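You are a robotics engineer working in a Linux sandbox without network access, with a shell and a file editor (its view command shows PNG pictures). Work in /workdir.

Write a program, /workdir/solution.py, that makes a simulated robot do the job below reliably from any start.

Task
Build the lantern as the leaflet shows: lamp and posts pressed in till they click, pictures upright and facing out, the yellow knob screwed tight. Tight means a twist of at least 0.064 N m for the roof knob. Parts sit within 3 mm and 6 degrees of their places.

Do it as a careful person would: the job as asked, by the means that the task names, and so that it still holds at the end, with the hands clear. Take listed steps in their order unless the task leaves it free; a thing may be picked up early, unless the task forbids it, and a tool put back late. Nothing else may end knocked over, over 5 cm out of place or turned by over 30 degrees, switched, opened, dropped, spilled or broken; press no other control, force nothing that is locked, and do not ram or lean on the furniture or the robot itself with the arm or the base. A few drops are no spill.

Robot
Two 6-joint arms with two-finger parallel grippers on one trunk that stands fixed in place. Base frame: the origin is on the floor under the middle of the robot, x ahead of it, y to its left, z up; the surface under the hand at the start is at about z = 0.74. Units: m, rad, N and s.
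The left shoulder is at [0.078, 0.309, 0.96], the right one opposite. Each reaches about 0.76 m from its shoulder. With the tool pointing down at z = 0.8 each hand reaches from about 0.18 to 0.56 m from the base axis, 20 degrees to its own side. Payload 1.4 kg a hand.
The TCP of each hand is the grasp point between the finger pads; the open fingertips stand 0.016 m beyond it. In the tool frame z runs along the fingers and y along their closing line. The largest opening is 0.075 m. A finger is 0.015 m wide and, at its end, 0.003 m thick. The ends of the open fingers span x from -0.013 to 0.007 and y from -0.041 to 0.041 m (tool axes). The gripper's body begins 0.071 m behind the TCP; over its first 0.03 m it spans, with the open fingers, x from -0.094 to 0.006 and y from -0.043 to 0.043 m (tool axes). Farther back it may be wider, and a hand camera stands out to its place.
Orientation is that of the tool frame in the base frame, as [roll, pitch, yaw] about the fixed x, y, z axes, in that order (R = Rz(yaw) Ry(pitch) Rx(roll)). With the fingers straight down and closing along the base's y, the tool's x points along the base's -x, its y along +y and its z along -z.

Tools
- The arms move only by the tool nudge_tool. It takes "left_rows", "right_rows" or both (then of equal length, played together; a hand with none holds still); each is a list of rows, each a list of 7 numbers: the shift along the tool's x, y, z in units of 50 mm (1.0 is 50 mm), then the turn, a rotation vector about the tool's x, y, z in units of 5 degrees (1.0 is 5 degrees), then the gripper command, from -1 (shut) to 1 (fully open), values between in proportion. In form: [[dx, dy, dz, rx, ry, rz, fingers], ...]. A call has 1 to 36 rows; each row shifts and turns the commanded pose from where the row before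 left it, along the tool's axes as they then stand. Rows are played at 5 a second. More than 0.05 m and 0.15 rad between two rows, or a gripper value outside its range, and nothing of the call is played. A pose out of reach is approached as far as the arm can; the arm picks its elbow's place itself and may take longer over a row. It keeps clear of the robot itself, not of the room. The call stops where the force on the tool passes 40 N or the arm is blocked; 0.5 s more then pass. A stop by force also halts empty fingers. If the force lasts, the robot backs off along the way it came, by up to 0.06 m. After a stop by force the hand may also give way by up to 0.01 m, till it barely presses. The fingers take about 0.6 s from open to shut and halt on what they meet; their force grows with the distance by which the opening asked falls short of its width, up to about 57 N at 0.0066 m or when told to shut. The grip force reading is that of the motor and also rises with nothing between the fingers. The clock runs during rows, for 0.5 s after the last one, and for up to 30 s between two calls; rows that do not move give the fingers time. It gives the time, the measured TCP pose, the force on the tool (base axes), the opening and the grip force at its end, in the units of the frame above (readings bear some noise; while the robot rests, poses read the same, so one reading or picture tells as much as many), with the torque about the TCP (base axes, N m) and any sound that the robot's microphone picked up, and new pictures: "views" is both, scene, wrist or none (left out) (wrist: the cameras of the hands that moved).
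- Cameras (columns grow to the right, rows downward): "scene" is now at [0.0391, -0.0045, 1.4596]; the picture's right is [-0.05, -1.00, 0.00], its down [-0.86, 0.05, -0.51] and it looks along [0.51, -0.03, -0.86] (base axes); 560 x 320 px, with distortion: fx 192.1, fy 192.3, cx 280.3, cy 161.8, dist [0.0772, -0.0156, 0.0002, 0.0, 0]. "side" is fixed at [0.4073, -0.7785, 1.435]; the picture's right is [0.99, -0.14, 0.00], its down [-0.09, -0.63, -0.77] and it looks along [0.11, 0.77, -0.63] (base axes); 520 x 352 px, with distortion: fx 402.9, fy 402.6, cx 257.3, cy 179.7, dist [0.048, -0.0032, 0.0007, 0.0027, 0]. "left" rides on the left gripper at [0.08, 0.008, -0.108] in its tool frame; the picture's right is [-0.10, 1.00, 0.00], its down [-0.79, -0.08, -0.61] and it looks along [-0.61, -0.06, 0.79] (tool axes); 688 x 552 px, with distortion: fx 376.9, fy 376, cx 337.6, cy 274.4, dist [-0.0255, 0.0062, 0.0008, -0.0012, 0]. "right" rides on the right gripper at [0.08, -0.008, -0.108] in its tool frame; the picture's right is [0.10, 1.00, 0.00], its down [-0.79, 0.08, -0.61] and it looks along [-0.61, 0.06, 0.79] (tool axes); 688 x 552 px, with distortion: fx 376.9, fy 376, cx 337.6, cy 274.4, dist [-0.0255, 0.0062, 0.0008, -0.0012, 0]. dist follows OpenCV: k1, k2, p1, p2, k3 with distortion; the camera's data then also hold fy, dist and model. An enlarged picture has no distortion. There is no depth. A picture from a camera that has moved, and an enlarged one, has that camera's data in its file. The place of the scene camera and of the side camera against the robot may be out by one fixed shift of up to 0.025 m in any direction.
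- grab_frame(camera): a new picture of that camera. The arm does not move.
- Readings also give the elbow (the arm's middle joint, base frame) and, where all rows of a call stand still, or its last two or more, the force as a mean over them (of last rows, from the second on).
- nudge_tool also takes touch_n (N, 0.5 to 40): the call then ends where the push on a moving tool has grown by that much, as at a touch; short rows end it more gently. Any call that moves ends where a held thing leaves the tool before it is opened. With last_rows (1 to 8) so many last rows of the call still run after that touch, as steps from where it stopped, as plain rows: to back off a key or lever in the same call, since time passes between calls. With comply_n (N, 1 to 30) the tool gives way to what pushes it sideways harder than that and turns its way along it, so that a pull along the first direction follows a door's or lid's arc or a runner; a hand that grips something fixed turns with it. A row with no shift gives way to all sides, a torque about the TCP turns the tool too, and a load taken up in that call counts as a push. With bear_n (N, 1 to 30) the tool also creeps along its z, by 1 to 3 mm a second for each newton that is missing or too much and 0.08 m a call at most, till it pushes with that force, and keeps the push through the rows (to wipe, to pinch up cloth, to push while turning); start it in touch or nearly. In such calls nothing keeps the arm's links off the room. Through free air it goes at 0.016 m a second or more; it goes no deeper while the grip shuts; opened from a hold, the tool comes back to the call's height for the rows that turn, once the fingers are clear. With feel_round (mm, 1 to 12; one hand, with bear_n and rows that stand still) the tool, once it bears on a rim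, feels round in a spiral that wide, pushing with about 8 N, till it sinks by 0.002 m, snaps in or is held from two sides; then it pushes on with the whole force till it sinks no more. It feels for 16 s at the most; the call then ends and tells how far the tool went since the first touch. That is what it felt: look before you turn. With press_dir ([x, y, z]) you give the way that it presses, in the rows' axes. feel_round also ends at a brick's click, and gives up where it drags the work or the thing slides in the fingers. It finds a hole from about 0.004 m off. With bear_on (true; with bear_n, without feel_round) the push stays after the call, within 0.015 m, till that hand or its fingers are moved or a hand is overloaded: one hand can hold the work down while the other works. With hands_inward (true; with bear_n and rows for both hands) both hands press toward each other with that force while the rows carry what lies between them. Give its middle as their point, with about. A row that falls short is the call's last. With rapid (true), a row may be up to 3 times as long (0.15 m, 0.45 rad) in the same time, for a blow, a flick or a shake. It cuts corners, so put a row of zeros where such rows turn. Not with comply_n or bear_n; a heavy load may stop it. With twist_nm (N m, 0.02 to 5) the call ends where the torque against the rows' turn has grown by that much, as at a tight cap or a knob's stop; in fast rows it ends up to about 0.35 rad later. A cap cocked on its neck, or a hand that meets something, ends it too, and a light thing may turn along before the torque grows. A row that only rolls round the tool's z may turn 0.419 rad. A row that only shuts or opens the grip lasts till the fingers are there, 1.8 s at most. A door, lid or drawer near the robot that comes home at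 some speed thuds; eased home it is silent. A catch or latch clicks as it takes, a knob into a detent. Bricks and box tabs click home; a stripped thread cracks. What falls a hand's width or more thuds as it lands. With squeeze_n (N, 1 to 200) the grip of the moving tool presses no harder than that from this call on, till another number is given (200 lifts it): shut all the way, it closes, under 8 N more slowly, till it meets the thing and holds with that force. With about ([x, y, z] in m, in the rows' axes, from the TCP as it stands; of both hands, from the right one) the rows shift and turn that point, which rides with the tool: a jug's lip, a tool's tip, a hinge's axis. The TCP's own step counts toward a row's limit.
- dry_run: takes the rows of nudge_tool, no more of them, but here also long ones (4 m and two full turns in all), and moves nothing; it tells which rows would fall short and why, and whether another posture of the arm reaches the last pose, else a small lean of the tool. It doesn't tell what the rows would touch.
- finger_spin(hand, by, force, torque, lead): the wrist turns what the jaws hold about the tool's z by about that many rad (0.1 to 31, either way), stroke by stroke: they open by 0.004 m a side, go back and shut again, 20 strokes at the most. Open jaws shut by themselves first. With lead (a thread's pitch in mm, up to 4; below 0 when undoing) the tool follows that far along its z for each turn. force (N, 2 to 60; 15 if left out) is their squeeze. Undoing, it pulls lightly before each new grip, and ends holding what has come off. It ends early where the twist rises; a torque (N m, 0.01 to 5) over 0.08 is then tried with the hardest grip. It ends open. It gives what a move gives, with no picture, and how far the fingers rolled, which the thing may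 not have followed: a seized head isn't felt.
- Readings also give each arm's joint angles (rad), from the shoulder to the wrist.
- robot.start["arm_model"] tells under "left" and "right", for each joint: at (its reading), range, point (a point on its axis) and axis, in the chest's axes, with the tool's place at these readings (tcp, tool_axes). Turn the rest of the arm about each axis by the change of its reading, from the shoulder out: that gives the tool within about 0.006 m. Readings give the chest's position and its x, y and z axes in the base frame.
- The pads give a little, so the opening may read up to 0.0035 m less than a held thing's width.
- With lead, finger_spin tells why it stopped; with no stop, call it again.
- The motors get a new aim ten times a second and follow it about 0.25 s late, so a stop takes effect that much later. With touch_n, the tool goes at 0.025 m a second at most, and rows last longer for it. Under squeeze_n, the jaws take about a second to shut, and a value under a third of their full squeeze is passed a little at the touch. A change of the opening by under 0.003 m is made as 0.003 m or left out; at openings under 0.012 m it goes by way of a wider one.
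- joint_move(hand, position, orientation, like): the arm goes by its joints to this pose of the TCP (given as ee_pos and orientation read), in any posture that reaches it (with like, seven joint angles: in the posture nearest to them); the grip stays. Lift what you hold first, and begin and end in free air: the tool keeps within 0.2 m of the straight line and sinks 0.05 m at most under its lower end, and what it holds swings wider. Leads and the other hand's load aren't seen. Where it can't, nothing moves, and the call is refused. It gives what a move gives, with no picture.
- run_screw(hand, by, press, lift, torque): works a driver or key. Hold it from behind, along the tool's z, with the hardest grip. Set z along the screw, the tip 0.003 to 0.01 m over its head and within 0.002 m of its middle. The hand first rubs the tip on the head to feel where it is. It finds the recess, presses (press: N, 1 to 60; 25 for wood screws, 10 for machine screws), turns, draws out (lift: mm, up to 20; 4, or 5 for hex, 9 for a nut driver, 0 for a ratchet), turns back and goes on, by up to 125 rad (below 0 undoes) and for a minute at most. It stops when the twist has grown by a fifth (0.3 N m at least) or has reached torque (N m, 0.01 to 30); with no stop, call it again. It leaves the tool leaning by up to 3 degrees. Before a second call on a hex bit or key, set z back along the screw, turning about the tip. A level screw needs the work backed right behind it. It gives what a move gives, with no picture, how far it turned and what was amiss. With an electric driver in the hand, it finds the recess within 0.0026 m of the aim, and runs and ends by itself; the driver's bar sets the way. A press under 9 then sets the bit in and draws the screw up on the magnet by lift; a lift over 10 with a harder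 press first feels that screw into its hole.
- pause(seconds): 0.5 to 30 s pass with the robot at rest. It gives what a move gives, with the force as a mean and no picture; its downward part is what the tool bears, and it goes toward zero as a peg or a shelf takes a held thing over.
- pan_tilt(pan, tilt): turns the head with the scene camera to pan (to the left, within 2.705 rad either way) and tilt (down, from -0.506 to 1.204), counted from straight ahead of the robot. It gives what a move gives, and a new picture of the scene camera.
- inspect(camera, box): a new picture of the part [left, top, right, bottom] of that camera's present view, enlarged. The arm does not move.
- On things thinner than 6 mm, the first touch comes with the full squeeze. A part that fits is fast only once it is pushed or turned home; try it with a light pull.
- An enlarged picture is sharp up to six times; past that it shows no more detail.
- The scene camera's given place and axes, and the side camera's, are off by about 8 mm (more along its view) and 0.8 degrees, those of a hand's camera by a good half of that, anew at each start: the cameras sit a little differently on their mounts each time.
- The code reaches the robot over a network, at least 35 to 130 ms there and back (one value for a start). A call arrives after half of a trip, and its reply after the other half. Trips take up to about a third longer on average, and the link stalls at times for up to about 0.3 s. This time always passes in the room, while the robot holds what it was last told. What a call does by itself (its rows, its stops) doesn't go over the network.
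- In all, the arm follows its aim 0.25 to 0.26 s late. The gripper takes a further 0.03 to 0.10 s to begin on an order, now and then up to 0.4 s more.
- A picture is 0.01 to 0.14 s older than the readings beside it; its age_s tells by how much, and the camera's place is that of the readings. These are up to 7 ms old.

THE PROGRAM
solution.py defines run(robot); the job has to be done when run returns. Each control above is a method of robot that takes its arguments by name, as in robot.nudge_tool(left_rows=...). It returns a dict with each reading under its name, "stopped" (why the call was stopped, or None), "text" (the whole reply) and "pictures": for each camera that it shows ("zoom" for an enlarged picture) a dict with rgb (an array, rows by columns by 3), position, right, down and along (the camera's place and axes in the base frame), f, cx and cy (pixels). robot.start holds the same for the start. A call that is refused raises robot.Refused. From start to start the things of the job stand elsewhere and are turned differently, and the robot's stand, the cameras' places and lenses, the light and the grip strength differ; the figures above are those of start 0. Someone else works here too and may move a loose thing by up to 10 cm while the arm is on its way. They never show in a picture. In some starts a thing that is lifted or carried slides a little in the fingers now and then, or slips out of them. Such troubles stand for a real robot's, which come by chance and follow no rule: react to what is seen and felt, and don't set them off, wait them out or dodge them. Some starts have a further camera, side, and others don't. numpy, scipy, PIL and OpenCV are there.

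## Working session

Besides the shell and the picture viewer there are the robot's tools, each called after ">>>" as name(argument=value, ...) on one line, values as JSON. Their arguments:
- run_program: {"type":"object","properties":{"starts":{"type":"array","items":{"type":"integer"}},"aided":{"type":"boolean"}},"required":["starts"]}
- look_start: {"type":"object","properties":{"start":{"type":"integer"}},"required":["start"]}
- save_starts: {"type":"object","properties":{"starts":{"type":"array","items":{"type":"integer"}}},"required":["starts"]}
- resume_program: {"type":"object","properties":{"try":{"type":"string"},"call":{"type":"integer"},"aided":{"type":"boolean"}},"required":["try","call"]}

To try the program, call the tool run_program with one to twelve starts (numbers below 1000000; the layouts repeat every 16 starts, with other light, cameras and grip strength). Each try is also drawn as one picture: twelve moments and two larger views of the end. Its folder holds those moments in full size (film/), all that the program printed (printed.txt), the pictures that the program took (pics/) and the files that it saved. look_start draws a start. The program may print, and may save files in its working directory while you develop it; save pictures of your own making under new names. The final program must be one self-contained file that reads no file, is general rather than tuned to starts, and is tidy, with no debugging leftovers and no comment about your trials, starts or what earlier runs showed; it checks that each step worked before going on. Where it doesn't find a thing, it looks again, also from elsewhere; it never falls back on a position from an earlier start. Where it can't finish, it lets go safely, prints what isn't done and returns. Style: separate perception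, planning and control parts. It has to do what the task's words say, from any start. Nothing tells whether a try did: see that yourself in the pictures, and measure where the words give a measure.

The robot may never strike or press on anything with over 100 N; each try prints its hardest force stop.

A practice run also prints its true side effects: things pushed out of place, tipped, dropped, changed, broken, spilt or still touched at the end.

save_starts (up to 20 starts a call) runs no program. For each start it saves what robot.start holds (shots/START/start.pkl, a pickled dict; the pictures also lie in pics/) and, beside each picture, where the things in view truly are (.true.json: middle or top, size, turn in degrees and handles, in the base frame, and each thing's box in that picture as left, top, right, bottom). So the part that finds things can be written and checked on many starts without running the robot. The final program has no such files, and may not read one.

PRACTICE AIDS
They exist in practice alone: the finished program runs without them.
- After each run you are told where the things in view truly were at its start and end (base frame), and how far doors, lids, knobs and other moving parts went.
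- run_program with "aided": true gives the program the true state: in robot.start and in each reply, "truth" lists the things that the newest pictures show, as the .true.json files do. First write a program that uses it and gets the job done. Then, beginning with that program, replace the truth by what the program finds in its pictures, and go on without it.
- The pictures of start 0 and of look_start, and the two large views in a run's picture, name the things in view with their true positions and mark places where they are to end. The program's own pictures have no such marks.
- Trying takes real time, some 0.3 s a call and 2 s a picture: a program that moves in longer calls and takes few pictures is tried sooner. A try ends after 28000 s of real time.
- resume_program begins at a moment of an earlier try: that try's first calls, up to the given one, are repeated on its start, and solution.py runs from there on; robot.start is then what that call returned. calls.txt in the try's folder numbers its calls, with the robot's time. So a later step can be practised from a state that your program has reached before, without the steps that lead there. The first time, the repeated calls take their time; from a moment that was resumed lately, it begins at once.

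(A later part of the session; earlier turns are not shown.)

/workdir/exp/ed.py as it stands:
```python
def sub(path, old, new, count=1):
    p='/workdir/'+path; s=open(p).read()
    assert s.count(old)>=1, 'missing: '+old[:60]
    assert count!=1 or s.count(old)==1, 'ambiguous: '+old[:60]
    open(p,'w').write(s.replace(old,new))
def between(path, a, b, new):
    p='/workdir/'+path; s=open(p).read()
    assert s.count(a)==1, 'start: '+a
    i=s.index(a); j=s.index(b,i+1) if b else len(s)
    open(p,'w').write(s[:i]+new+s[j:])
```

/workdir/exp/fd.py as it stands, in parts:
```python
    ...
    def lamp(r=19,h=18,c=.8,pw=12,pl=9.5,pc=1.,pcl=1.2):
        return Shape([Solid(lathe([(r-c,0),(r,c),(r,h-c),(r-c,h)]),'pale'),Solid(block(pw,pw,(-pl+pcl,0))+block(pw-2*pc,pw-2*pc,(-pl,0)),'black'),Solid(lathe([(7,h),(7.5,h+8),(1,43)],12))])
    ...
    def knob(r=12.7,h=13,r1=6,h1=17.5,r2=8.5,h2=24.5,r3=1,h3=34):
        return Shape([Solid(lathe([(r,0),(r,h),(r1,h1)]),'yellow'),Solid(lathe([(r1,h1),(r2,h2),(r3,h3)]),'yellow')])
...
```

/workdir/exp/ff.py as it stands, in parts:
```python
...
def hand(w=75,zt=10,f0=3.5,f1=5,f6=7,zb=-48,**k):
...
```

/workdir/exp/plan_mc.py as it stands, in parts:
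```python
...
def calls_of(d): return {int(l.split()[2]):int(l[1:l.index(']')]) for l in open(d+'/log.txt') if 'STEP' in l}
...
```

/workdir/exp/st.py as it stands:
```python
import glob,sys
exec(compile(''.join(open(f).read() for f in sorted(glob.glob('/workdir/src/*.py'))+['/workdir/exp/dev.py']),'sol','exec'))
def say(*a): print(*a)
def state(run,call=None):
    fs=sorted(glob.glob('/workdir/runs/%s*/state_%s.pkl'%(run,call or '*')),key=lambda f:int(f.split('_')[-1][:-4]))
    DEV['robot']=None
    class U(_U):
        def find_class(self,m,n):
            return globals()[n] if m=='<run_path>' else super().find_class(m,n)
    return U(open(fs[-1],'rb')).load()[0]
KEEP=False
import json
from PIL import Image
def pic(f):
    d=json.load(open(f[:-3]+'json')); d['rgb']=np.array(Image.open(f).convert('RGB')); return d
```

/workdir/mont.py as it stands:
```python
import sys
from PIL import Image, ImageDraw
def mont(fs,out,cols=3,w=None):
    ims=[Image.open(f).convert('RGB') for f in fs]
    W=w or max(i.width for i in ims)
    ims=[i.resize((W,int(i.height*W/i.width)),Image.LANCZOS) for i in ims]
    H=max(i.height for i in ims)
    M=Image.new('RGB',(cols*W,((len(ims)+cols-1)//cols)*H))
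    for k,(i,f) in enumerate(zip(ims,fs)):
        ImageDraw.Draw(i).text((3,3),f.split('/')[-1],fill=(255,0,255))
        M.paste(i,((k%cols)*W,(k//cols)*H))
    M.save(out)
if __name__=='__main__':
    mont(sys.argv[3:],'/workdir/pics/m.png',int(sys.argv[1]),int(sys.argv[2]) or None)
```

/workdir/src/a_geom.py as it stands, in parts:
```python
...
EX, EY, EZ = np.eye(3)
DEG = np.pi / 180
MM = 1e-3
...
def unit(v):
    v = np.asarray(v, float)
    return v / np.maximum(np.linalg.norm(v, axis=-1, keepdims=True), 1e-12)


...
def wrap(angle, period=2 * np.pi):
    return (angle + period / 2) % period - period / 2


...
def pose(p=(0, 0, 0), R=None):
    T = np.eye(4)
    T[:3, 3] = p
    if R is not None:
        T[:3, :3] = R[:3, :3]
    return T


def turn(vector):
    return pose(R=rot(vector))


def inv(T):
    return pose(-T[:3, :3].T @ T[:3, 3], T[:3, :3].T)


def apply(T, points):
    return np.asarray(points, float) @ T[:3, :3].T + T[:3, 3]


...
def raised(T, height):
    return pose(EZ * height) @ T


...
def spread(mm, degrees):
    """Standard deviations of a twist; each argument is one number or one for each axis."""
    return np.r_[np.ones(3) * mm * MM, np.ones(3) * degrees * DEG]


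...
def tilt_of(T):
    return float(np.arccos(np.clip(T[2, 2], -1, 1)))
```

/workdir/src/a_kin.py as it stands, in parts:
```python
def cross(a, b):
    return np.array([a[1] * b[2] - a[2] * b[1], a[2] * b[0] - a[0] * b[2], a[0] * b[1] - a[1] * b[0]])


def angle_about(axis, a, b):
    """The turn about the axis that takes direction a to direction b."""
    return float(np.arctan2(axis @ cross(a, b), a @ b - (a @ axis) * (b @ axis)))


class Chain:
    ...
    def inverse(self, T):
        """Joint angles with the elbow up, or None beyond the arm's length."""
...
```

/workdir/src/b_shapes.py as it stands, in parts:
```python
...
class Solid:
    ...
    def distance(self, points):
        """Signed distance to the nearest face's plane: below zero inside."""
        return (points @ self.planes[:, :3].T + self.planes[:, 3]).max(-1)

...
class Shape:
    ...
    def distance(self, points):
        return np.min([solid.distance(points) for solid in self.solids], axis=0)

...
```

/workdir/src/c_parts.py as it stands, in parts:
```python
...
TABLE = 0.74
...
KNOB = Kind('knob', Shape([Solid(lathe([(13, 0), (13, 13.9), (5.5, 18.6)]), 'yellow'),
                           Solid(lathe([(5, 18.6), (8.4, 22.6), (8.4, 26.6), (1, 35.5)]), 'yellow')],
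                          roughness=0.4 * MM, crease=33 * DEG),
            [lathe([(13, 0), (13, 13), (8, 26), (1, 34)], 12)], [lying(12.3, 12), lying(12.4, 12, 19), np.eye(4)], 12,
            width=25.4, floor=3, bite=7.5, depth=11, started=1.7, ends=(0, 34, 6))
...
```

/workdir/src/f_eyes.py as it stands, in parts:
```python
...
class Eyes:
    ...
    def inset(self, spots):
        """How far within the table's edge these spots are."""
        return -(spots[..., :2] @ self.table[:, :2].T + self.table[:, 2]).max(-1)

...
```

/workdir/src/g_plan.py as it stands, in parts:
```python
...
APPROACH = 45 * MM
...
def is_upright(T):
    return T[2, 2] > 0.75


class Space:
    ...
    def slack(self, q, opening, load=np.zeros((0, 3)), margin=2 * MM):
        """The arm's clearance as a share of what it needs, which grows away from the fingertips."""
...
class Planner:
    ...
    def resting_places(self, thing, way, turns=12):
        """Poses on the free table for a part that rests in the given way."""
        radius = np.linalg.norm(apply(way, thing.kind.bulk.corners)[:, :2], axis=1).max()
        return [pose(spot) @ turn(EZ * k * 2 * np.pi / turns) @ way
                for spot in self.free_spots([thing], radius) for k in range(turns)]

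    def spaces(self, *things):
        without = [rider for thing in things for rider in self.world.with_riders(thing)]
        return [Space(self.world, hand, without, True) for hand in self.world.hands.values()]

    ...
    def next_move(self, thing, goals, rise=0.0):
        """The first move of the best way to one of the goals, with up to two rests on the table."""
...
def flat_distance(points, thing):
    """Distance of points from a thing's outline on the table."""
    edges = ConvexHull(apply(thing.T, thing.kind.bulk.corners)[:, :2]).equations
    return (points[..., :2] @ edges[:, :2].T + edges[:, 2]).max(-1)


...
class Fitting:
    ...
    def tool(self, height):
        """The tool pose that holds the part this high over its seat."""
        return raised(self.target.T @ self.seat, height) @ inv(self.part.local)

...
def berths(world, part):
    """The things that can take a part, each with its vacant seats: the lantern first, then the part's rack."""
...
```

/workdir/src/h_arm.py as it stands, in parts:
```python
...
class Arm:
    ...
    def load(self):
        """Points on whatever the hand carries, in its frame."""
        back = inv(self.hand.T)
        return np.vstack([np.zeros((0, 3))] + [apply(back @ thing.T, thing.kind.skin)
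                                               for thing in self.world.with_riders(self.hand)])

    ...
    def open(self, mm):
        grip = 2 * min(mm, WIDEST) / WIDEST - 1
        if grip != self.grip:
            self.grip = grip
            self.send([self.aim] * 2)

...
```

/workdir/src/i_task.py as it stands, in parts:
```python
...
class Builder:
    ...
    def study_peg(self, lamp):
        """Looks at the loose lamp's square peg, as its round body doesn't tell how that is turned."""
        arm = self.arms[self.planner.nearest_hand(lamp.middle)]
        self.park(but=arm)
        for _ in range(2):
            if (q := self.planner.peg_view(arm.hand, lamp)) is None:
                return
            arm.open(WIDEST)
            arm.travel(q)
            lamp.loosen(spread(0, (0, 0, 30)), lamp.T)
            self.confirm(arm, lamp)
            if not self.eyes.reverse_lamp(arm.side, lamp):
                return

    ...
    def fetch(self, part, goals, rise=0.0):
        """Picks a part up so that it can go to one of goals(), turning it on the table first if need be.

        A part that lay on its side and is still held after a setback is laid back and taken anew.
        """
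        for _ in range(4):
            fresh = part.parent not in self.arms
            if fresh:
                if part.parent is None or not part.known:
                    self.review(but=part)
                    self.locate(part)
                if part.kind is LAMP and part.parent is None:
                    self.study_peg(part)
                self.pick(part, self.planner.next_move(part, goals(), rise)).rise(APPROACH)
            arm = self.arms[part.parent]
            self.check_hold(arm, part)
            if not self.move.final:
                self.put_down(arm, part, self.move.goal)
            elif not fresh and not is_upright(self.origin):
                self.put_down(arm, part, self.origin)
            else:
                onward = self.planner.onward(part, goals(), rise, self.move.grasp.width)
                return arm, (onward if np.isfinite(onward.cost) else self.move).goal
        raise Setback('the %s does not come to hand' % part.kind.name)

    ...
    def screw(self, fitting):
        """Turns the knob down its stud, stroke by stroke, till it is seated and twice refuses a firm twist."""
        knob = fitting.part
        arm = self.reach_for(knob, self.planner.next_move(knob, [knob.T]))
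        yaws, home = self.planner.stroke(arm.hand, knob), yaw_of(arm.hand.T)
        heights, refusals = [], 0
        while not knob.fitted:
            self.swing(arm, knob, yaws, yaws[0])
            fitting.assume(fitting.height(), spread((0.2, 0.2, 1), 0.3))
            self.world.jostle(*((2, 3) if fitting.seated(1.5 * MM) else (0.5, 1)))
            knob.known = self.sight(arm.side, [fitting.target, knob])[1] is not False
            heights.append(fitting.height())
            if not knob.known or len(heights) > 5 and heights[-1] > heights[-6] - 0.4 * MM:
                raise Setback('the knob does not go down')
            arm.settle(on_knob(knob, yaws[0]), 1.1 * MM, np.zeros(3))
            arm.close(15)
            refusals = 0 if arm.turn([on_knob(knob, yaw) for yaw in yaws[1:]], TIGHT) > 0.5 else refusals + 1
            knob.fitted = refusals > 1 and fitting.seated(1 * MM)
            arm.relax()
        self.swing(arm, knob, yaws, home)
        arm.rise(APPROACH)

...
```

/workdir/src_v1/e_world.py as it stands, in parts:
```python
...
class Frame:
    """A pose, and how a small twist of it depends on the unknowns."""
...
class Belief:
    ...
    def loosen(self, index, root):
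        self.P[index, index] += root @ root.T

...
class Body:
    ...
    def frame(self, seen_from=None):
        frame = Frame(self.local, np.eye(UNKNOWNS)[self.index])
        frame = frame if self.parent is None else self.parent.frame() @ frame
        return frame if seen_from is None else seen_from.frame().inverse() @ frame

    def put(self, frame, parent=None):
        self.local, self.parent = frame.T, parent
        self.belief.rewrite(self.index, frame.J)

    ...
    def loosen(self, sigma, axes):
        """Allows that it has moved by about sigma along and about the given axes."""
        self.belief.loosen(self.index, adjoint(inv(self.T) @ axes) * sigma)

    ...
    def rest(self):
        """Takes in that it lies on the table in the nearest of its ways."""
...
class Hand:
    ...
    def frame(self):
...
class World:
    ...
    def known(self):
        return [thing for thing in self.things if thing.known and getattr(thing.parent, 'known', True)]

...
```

View /workdir/pics/m.png

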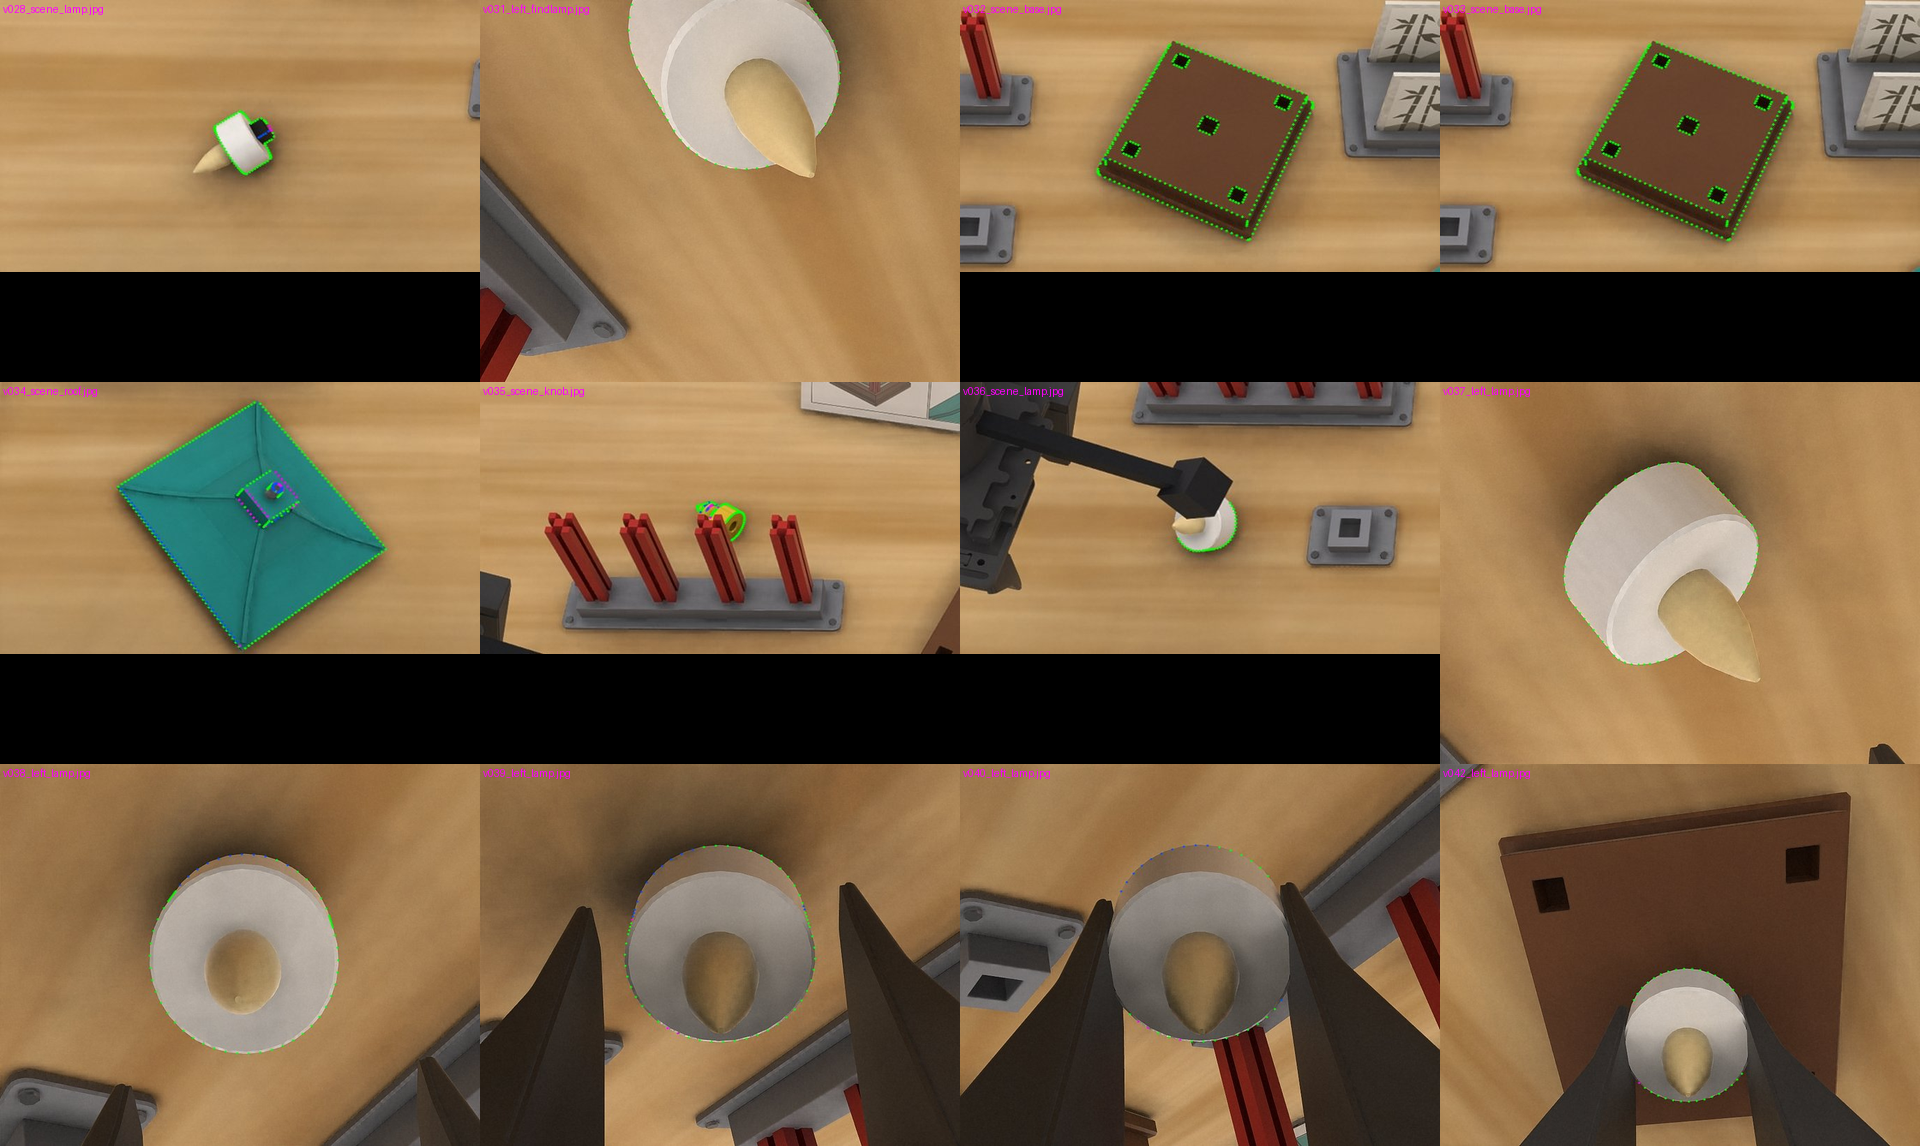

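```bash
cd /workdir && cat > /tmp/r.py <<'EOF'
exec(open('/workdir/exp/st.py').read())
F=pickle.load(open('/workdir/runs/049_start149/fits.pkl','rb'))
for k in (31,36,37,38,39,40,41,42):
    r=F[k]
    for nm in ('guess','result'):
        if nm in r:
            T=r['pose']@r[nm]
            a=unit(cross(EZ,T[:3,2]))
            print(k,nm,'tilt %.1f roll %.1f'%(tilt_of(T)/DEG, wrap(angle_about(T[:3,2],a,T[:3,1]),np.pi/2)/DEG), np.sqrt(np.diag(r['cov']))[3:]/DEG if 'cov' in r else '')
EOF
python /tmp/r.py; grep -n "turned\|STEP 14\|SETBACK\|closed" runs/049_start148/log.txt | sed -n '/STEP 14/,$p' | cut -c1-110
```

```text
31 result tilt 29.8 roll -3.8 
36 guess tilt 33.8 roll -13.8 [1.  0.8 5. ]
36 result tilt 33.8 roll -13.9 [1.  0.8 5. ]
37 guess tilt 28.9 roll -7.7 [ 0.8  0.8 30.4]
37 result tilt 28.9 roll -13.7 [ 0.8  0.8 30.4]
38 guess tilt 30.7 roll -17.5 [0.4 0.5 6.1]
38 result tilt 30.7 roll -17.4 [0.4 0.5 6.1]
39 guess tilt 30.6 roll -17.5 [0.3 0.4 4.8]
39 result tilt 30.7 roll -16.8 [0.3 0.4 4.8]
40 guess tilt 30.5 roll -16.6 [2.  1.1 4.5]
40 result tilt 30.6 roll -16.5 [2.  1.1 4.5]
41 guess tilt 30.5 roll -16.6 [4.5 4.1 6. ]
41 result tilt 31.3 roll -16.4 [4.5 4.1 6. ]
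42 guess tilt 2.1 roll 0.4 [4.5 4.2 6. ]
42 result tilt 2.5 roll 7.8 [4.5 4.2 6. ]
439:[457] STEP 14 the knob real 1131s
447:[468]   closed 25.1 
462:[492]   closed 24.1 
489:[519]   closed 25.1 [-0.   0.  62.1]
490:[520]   turned 3.07 tips 4.7 3.8
494:[527]   closed 24.5 [-0.   0.  61.6]
495:[528]   turned 3.06 tips 5.7 4.9
499:[535]   closed 24.3 [-0.   0.  60.9]
500:[536]   turned 3.05 tips 3.6 3.0
504:[542]   closed 24.5 [-0.1  0.  60.3]
505:[543]   turned 3.06 tips 4.3 3.3
509:[550]   closed 24.9 [-0.1  0.1 59.7]
510:[551]   turned 3.05 tips 4.6 3.4
514:[559]   closed 25.1 [-0.   0.1 59.1]
515:[560]   turned 3.06 tips 4.3 3.3
519:[567]   closed 25.3 [-0.   0.1 58.3]
520:[568]   turned 3.06 tips 3.7 2.4
524:[576]   closed 25.3 [-0.1  0.1 57.7]
525:[577]   turned 3.06 tips 5.9 4.4
529:[584]   closed 25.3 [-0.   0.  57.1]
530:[585]   turned 3.06 tips 3.1 2.3
534:[592]   closed 25.1 [-0.1  0.1 56.4]
535:[593]   turned 3.05 tips 2.7 1.6
539:[600]   closed 24.7 [-0.1  0.  55.7]
540:[601]   turned 3.06 tips 2.7 1.3
544:[608]   closed 24.3 [-0.1  0.1 55.2]
546:[610]   SETBACK the right arm was stopped: stopped in row 26 (right hand): the torque grew by th
547:[610]   turned 2.36 tips 4.7 4.0
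551:[618]   closed 25.1 [-0.   0.1 54.7]
553:[620]   SETBACK the right arm was stopped: stopped in row 3 (right hand): the torque grew by the
554:[620]   turned 0.04 tips 3.2 2.9
558:[626]   closed 25.1 [-0.   0.  54.5]
560:[628]   SETBACK the right arm was stopped: stopped in row 8 (right hand): the torque grew by the
561:[628]   turned 0.51 tips 4.5 3.7
565:[635]   closed 25.1 [-0.   0.  54.6]
567:[637]   SETBACK the right arm was stopped: stopped in row 3 (right hand): the torque grew by the
568:[637]   turned 0.06 tips 4.7 4.4
572:[644]   closed 25.1 [-0.   0.  54.6]
574:[646]   SETBACK the right arm was stopped: stopped in row 7 (right hand): the torque grew by the
575:[646]   turned 0.50 tips 6.2 5.3
579:[653]   closed 25.1 [-0.   0.  54.5]
581:[655]   SETBACK the right arm was stopped: stopped in row 3 (right hand): the torque grew by the
582:[655]   turned 0.06 tips 3.2 2.8
585:[659]   SETBACK the knob does not go down
594:[673]   closed 25.1 [-0.   0.1 54.5]
596:[675]   SETBACK the right arm was stopped: stopped in row 3 (right hand): the torque grew by the
597:[675]   turned 0.13 tips 7.5 7.0
601:[681]   closed 25.1 [-0.   0.  54.6]
603:[683]   SETBACK the right arm was stopped: stopped in row 3 (right hand): the torque grew by the
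604:[683]   turned 0.10 tips 4.1 4.0
```

```bash
cd /workdir/runs/049_start152 && ls v289* v29* ; python /workdir/mont.py 2 800 v289* v29[01]*
```

```text
v289_scene_findknob.jpg
v290_scene_base.jpg
v291_scene_knob.jpg
v292_scene_base.jpg
v293_scene_knob.jpg
v294_scene_base.jpg
v295_scene_knob.jpg
v296_scene_base.jpg
v297_scene_knob.jpg
v298_scene_base.jpg
v299_scene_knob.jpg
```

View /workdir/pics/m.png

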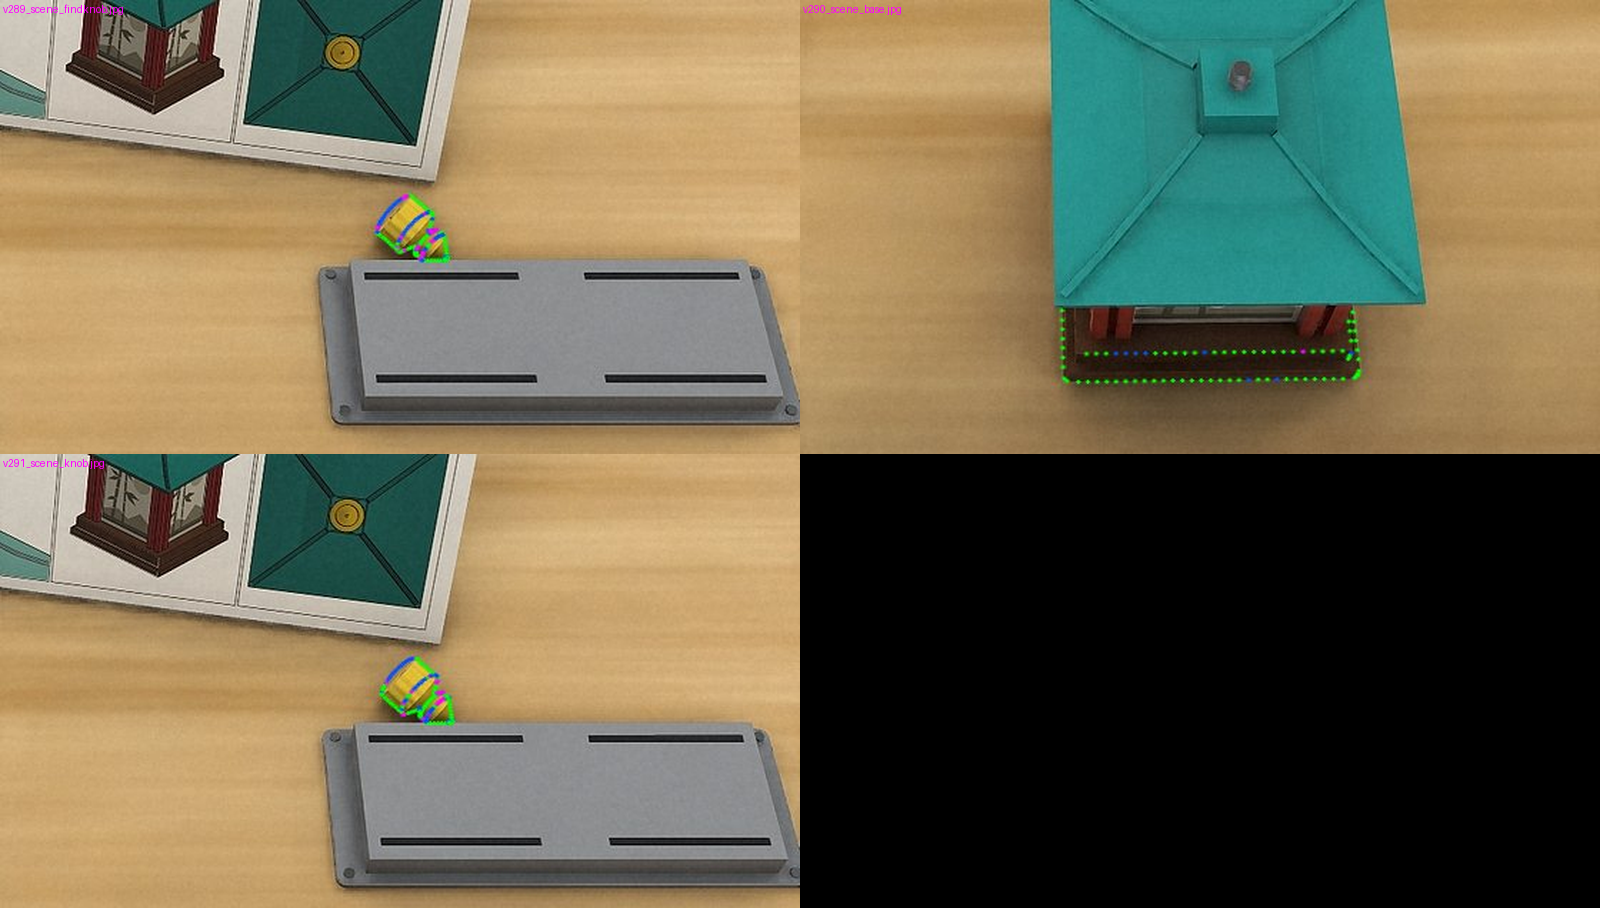

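```bash
cd /workdir && for d in runs/049_start*; do echo $d $(grep "turned" $d/log.txt | tail -5 | awk '{printf "%s(%s,%s) ", $3,$5,$6}'); done; for d in runs/049_start*; do grep "turned" $d/log.txt | awk '{print $6}'; done | sort -n | head -8 | tr '\n' ' '
```

```text
runs/049_start114 3.06(5.0,3.6) 3.06(4.7,3.2) 2.39(5.0,3.7) 0.42(5.8,4.8) 0.44(3.5,2.6)
runs/049_start126 3.05(4.9,3.9) 3.07(3.9,2.8) 2.43(3.6,2.5) 0.33(3.6,2.9) 0.24(3.8,3.3)
runs/049_start137 3.06(4.8,3.2) 3.06(5.1,4.2) 3.08(7.9,6.3) 0.03(4.5,4.2) 0.07(7.7,7.0)
runs/049_start146 3.06(4.9,3.7) 3.07(3.9,3.1) 2.73(4.9,3.8) 0.20(5.1,4.7) 0.19(4.6,4.3)
runs/049_start147 3.08(5.6,4.4) 3.07(5.9,4.3) 2.79(4.0,2.4) 0.31(4.9,4.3) 0.28(3.4,2.8)
runs/049_start148 0.06(4.7,4.4) 0.50(6.2,5.3) 0.06(3.2,2.8) 0.13(7.5,7.0) 0.10(4.1,4.0)
runs/049_start149
runs/049_start151 3.06(5.1,3.6) 3.06(3.5,2.2) 3.07(4.2,2.7) 0.20(4.0,3.8) 0.19(4.2,4.1)
runs/049_start152
runs/049_start155 3.05(5.3,4.3) 3.05(4.7,3.0) 3.08(3.3,2.2) 0.05(4.3,4.1) 0.05(4.6,4.4)
runs/049_start156 3.07(8.9,6.7) 3.06(3.5,2.0) 2.72(4.9,3.8) 0.14(5.9,5.1) 0.12(4.5,3.7)
runs/049_start159 3.06(5.5,3.9) 3.07(5.7,3.7) 2.69(3.9,2.6) 0.15(5.3,4.6) 0.13(4.2,3.5)
1.3 1.5 1.6 1.6 1.9 2.0 2.2 2.2 
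```

```bash
cd /workdir && ls runs/049_start152/state_* && cat exp/knob_mc.py && cat > /tmp/k.py <<'EOF'
exec(open('/workdir/exp/st.py').read())
b=state('049_start152'); w=b.world
F=pickle.load(open('/workdir/runs/049_start152/fits.pkl','rb')); r=F[289]
w.knob.local=r['cam']@r['result']; w.knob.loosen(spread(3,3),w.knob.T); w.knob.rest()
print(w.knob.middle*1e3, w.knob.T[:3,2]*100, w.panel_rack.T[:3,3]*1e3, w.leaflet.T[:3,3]*1e3)
sp=b.planner.spaces(w.knob)
out=[]
for s in sp:
  for nm,opt in (('n',grasps),('c',cramped_grasps)):
    for g in opt(KNOB,w.knob.T):
        qs=[s.hand.inverse(g.tool),s.hand.inverse(raised(g.tool,APPROACH))]
        room=min(map(s.room,qs))
        if room>0.0:
            sl=min(s.slack(q,g.width+g.gape) for q in qs)
            per=[]
            ob=s.obstacles
            if sl>-.5:
              for o,t in zip(ob,[t for t in w.known() if t is not w.knob]):
                s.obstacles=[o]; v=min(s.slack(q,g.width+g.gape) for q in qs)
                if v<0.95: per.append((t.kind.name,round(v,2)))
              s.obstacles=ob
            out.append((sl,room,s.hand.side,nm,g.width,round(angle_about(g.tool[:3,1],-EZ,g.tool[:3,2])/DEG),per[:3]))
for o in sorted(out,key=lambda o:-o[0])[:14]: print(o)
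EOF
python /tmp/k.py
```

```text
runs/049_start152/state_122.pkl
runs/049_start152/state_172.pkl
runs/049_start152/state_206.pkl
runs/049_start152/state_234.pkl
runs/049_start152/state_285.pkl
runs/049_start152/state_315.pkl
runs/049_start152/state_350.pkl
runs/049_start152/state_37.pkl
runs/049_start152/state_38.pkl
runs/049_start152/state_381.pkl
runs/049_start152/state_415.pkl
runs/049_start152/state_447.pkl
runs/049_start152/state_512.pkl
s=open('/workdir/exp/plan_mc.py').read(); exec(s[:s.index('def job')])
def job(a):
    run,seed=a; b=state(run,calls_of('/workdir/runs/'+run)[14]); w=b.world; pl=b.planner; rng=np.random.default_rng(seed); t0=time.time()
    up=seed%2
    while True:
        p=w.base.middle[:2]+rng.uniform(-.17,.17,2)
        T=pose([*p,TABLE])@turn(EZ*rng.uniform(0,7))@KNOB.rests[2 if up else 0]; pts=apply(T,KNOB.skin)
        gap=flat_distance(pts,w.base).min()
        if gap<0.07 and b.eyes.inset(pts).min()>0.02 and all(flat_distance(pts,o).min()>0.012 for o in w.known() if o is not w.knob): break
    w.knob.put(Frame(T)); o=[run[4:],'up ' if up else 'lie',(p/MM).round(),'gap %.0f'%(gap/MM)]
    if not up: o+=chain(b,w.knob,lambda:pl.resting_places(w.knob,np.eye(4)))
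    if o[-1]!='NOWAY': o+=chain(b,w.knob,lambda:[w.roof.T@s for s in KNOB_SEATS],11*MM)
    return gap,' '.join(map(str,o))+' %.0fs'%(time.time()-t0)
with mp.Pool(2) as p:
    for g,r in sorted(p.map(job,[(r,s+100*i) for i,r in enumerate(('045_start137','045_start140')) for s in range(int(sys.argv[1]))])): print(r)
[ 533.9 -173.1  752.3] [-76.7 -64.2   0. ] [ 477.3 -234.   739.9] [614.   20.3 739.8]
(0.5200719637219615, 0.2256529738165235, 'right', 'c', 25.4, -8, [('leaflet', 0.52), ('base', 0.65), ('roof', 0.65)])
(0.49746763425915175, 0.5769298499642143, 'right', 'c', 25.4, -29, [('leaflet', 0.58), ('base', 0.58), ('roof', 0.58)])
(0.4670110447337408, 0.4219903374492514, 'right', 'c', 25.4, -16, [('leaflet', 0.87), ('base', 0.87), ('roof', 0.87)])
(0.28104476481852414, 0.38680195186694344, 'right', 'c', 25.4, -15, [('panel rack', 0.28)])
(0.20592990365519123, 0.29152374573901096, 'right', 'c', 25.4, -15, [('leaflet', 0.21), ('panel rack', 0.41)])
(0.1538262496217901, 0.6791845068631256, 'right', 'c', 25.4, -31, [('panel rack', 0.15)])
(0.14178607909609595, 0.34218425825613435, 'right', 'c', 25.4, -15, [('leaflet', 0.31), ('panel rack', 0.14)])
(0.08732362703956642, 0.619082947204963, 'right', 'c', 25.4, -29, [('panel rack', 0.09)])
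(0.06854529771369905, 0.5246586444609325, 'right', 'c', 25.4, -31, [('leaflet', 0.76), ('base', 0.76), ('roof', 0.76)])
(0.05796073362041634, 0.525366792222507, 'right', 'c', 25.4, -29, [('leaflet', 0.06), ('base', 0.06), ('roof', 0.06)])
(0.051513150527775387, 0.2758325108000454, 'right', 'c', 25.4, -7, [('leaflet', 0.64), ('base', 0.64), ('roof', 0.64)])
(-0.0070188078980592435, 0.8706031441211007, 'right', 'c', 25.4, -45, [('panel rack', -0.01)])
(-0.01652893146821269, 0.7790293909448095, 'right', 'c', 25.4, -45, [('leaflet', 0.35), ('base', 0.35), ('roof', 0.35)])
(-0.04333327895299876, 0.21283079330163746, 'right', 'c', 25.4, -7, [('leaflet', 0.44), ('panel rack', -0.04)])
```

```bash
cd /workdir && cat > /tmp/e3.py <<'EOF'
exec(open('/workdir/exp/ed.py').read())
sub('src/i_task.py', """TIGHT) > 0.5 else""", """TIGHT) > 0.8 else""")
sub('src/i_task.py', """        \"\"\"Looks at the loose lamp's square peg, as its round body doesn't tell how that is turned.\"\"\"
""", """        \"\"\"Finds how the loose lamp's square peg is turned: by a look, or by the edge that the lamp leans on.\"\"\"
        if is_upright(lamp.T) and tilt_of(lamp.T) > 0.2:
            axis = lamp.T[:3, 2]
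            return lamp.put(lamp.frame() @ turn(EZ * angle_about(axis, lamp.T[:3, 1], cross(EZ, axis))))
""")
sub('src/i_task.py', """            elif not fresh and not is_upright(self.origin):""", """            elif not fresh and tilt_of(self.origin) > 0.2:""")
sub('src/i_task.py', """A part that lay on its side and is still held""", """A part that did not stand upright and is still held""")
EOF
python /tmp/e3.py; grep -n "def angle_about" -A6 src/a_geom.py; cat exp/plan_mc.py; grep -n "def distance" -B2 -A10 src/b_shapes.py
```

```text
exec(open('/workdir/exp/st.py').read())
import os,multiprocessing as mp
def say(*a): pass
def calls_of(d): return {int(l.split()[2]):int(l[1:l.index(']')]) for l in open(d+'/log.txt') if 'STEP' in l}
def jog(b,th,rng,far=0.1):
    w=b.world; T0=th.T.copy()
    for _ in range(200):
        d=rng.uniform(-far,far,2)
        if norm(d)>far: continue
        m=apply(T0,th.kind.shape.middle); T=pose(m+[*d,0])@turn(EZ*rng.uniform(-3.14,3.14))@pose(-m)@T0
        pts=apply(T,th.kind.skin)
        if b.eyes.inset(pts).min()>0.01 and all(flat_distance(pts,o).min()>0.012 for o in w.known() if o is not th and not o.rides_on(th)):
            th.put(Frame(T)); return
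def chain(b,th,goals,rise=0):
    out=[]
    for i in range(5):
        try: m=b.planner.next_move(th,goals(),rise)
        except Setback: return out+['NOWAY']
        out.append('%s%.1f%s'%(m.hand.side[0],m.cost,'^' if not m.final and is_upright(m.goal) else '')); th.put(Frame(m.goal))
        if m.final: return out
    return out+['LOOP']
def job(a):
    d,seed=a; run=os.path.basename(d); c=calls_of(d)
    if 3 not in c: return
    b=state(run,c[3]); w=b.world; pl=b.planner; w.loose=w.base,w.roof,w.lamp,w.knob; t0=time.time(); rng=np.random.default_rng(seed+hash(int(run.split('start')[1])))
    if seed:
        jog(b,w.lamp,rng); jog(b,w.knob,rng)
        if seed%2==0: jog(b,w.base,rng); jog(b,w.roof,rng)
    pl.choose_site(); P=lambda t:'(%d,%d)'%tuple(t.middle[:2]/MM)
    o=[run,seed,'site(%d,%d,%d)'%(*(pl.site[:2,3]/MM).round(),yaw_of(pl.site)/DEG),'lamp'+P(w.lamp)+P(w.base)]
    o+=chain(b,w.lamp,lambda:[w.base.T@s for s in LAMP.spins],9*MM); w.lamp.put(Frame(np.eye(4)),w.base)
    for p in (w.roof,w.knob):
        if flat_distance(pl.site[:3,3],p)<SITE_RADIUS: o+=['shift',p.kind.name+P(p)]+chain(b,p,lambda:pl.resting_places(p,way_of(p)))
    try:
        m=pl.next_move(w.lamp,[pl.site@s for s in BASE.spins]); o+=['base %s%.1f'%(m.hand.side[0],m.cost)]
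    except Setback: o+=['base NOWAY']
    w.base.put(Frame(pose([*rng.normal(0,.004,2),0])@pl.site@turn(EZ*rng.normal(0,.05))))
    for parts in (w.posts,sorted(w.panels,key=lambda p:p.middle[0]),[w.roof]):
        cs=[]
        for p in parts:
            tg,seats=berths(w,p)[0]; cs+=chain(b,p,lambda:[tg.T@s for s in seats],p.kind.depth*MM); p.attach(w.base)
        o+=[p.kind.name,max(cs,key=lambda s:float(s[1:].strip('^')) if s[0] in 'lr' else 99)]
    o+=['knob'+P(w.knob)]+chain(b,w.knob,lambda:pl.resting_places(w.knob,np.eye(4)))+chain(b,w.knob,lambda:[w.roof.T@s for s in KNOB_SEATS],11*MM)
    return ' '.join(map(str,o))+' %.0fs'%(time.time()-t0)
if __name__=='__main__':
    ds=sorted(sum((glob.glob('/workdir/runs/'+g) for g in sys.argv[1].split(',')),[]))
    with mp.Pool(os.cpu_count()) as p:
        for r in p.imap(job,[(d,s) for s in eval(sys.argv[2]) for d in ds]):
            if r: print(r,flush=True)
40-                    self.edges.append((a, b, normals[i], normals[j]))
41-
42:    def distance(self, points):
43-        """Signed distance to the nearest face's plane: below zero inside."""
44-        return (points @ self.planes[:, :3].T + self.planes[:, 3]).max(-1)
45-
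46-    def hides(self, eye, points, grow):
47-        """Which of the points lie behind this body as seen from the eye."""
48-        a = self.planes[:, :3] @ eye + self.planes[:, 3] - grow
49-        b = points @ self.planes[:, :3].T + self.planes[:, 3] - grow
50-        t = a / np.where(abs(a - b) < 1e-12, 1e-12, a - b)
51-        enter = np.where(a > 0, np.where(b > 0, 2.0, t), 0.0).max(1)
52-        leave = np.where((a <= 0) & (b > 0), t, 1.0).min(1)
--
94-        return np.unique(np.vstack([self.corners, points[first]]), axis=0)
95-
96:    def distance(self, points):
97-        return np.min([solid.distance(points) for solid in self.solids], axis=0)
98-
99-    def hides(self, T, points, grow):
100-        """Which points (camera frame) this shape covers when it stands at T."""
101-        back = inv(T)
102-        eye, local = back[:3, 3], apply(back, points)
103-        hidden = np.zeros(len(points), bool)
104-        rays = unit(local - eye)
105-        for solid in self.solids:
106-            miss = np.linalg.norm(np.cross(rays, solid.middle - eye), axis=1)
```

```bash
cd /workdir && grep -n "angle_about(axis" -A4 src/a_*.py src/b*.py | head -20; grep -n "^def angle_about" -A5 src/*.py; cat > exp/drop_mc.py <<'EOF'
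s=open('/workdir/exp/plan_mc.py').read(); exec(s[:s.index('def job')])
def job(a):
    run,seed=a; b=state(run,calls_of('/workdir/runs/'+run)[STEPN]); w=b.world; pl=b.planner; rng=np.random.default_rng(seed); t0=time.time()
    th={14:w.knob,3:w.lamp,7:w.posts[2]}[STEPN]; K=th.kind
    others=[o for o in w.known() if o is not th]
    while True:
        p=rng.uniform((.2,-.55),(.6,.45))
        T=pose([*p,TABLE])@turn(EZ*rng.uniform(0,7))@K.rests[0]; pts=apply(T,K.skin)
        gap,near=min((o.kind.shape.distance(apply(inv(o.T),pts)).min(),o.kind.name) for o in others)
        if 0<gap<GAP and b.eyes.inset(pts).min()>0.01 and flat_distance(pts,w.leaflet).min()>0: break
    th.put(Frame(T)); o=[run[4:],(p/MM).round(),near,'gap %.0f'%(gap/MM)]
    tg,seats=berths(w,th)[0]
    goals=pl.resting_places(th,np.eye(4)) if K is KNOB else [tg.T@s for s in seats]
    try: m=pl.next_move(th,goals,K.depth*MM); o+=['%s%.1f gape %.0f'%(m.hand.side[0],m.cost,m.grasp.gape)]
    except Setback: o+=['NOWAY']
    return (near,gap),' '.join(map(str,o))+' %.0fs'%(time.time()-t0)
STEPN=int(sys.argv[1]); GAP=float(sys.argv[3])*MM
with mp.Pool(2) as p:
    R=sorted(p.map(job,[(r,s+100*i) for i,r in enumerate(('049_start152','049_start155')) for s in range(int(sys.argv[2]))]))
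for g,r in R:
    if 'NOWAY' in r: print(r)
print(sum('NOWAY' in r for g,r in R),'of',len(R))
EOF
time python exp/drop_mc.py 14 20 15
```

```text
src/a_kin.py:7:def angle_about(axis, a, b):
src/a_kin.py-8-    """The turn about the axis that takes direction a to direction b."""
src/a_kin.py-9-    return float(np.arctan2(axis @ cross(a, b), a @ b - (a @ axis) * (b @ axis)))
src/a_kin.py-10-
src/a_kin.py-11-
src/a_kin.py:7:def angle_about(axis, a, b):
src/a_kin.py-8-    """The turn about the axis that takes direction a to direction b."""
src/a_kin.py-9-    return float(np.arctan2(axis @ cross(a, b), a @ b - (a @ axis) * (b @ axis)))
src/a_kin.py-10-
src/a_kin.py-11-
src/a_kin.py-12-class Chain:
start155 [ 238. -122.] base gap 7 NOWAY 16s
start155 [251. -99.] base gap 9 NOWAY 16s
start152 [ 489. -111.] panel rack gap 1 NOWAY 14s
start155 [512. -10.] post rack gap 3 NOWAY 13s
4 of 40
real	2m34.617s
user	5m5.934s
sys	0m0.102s
```

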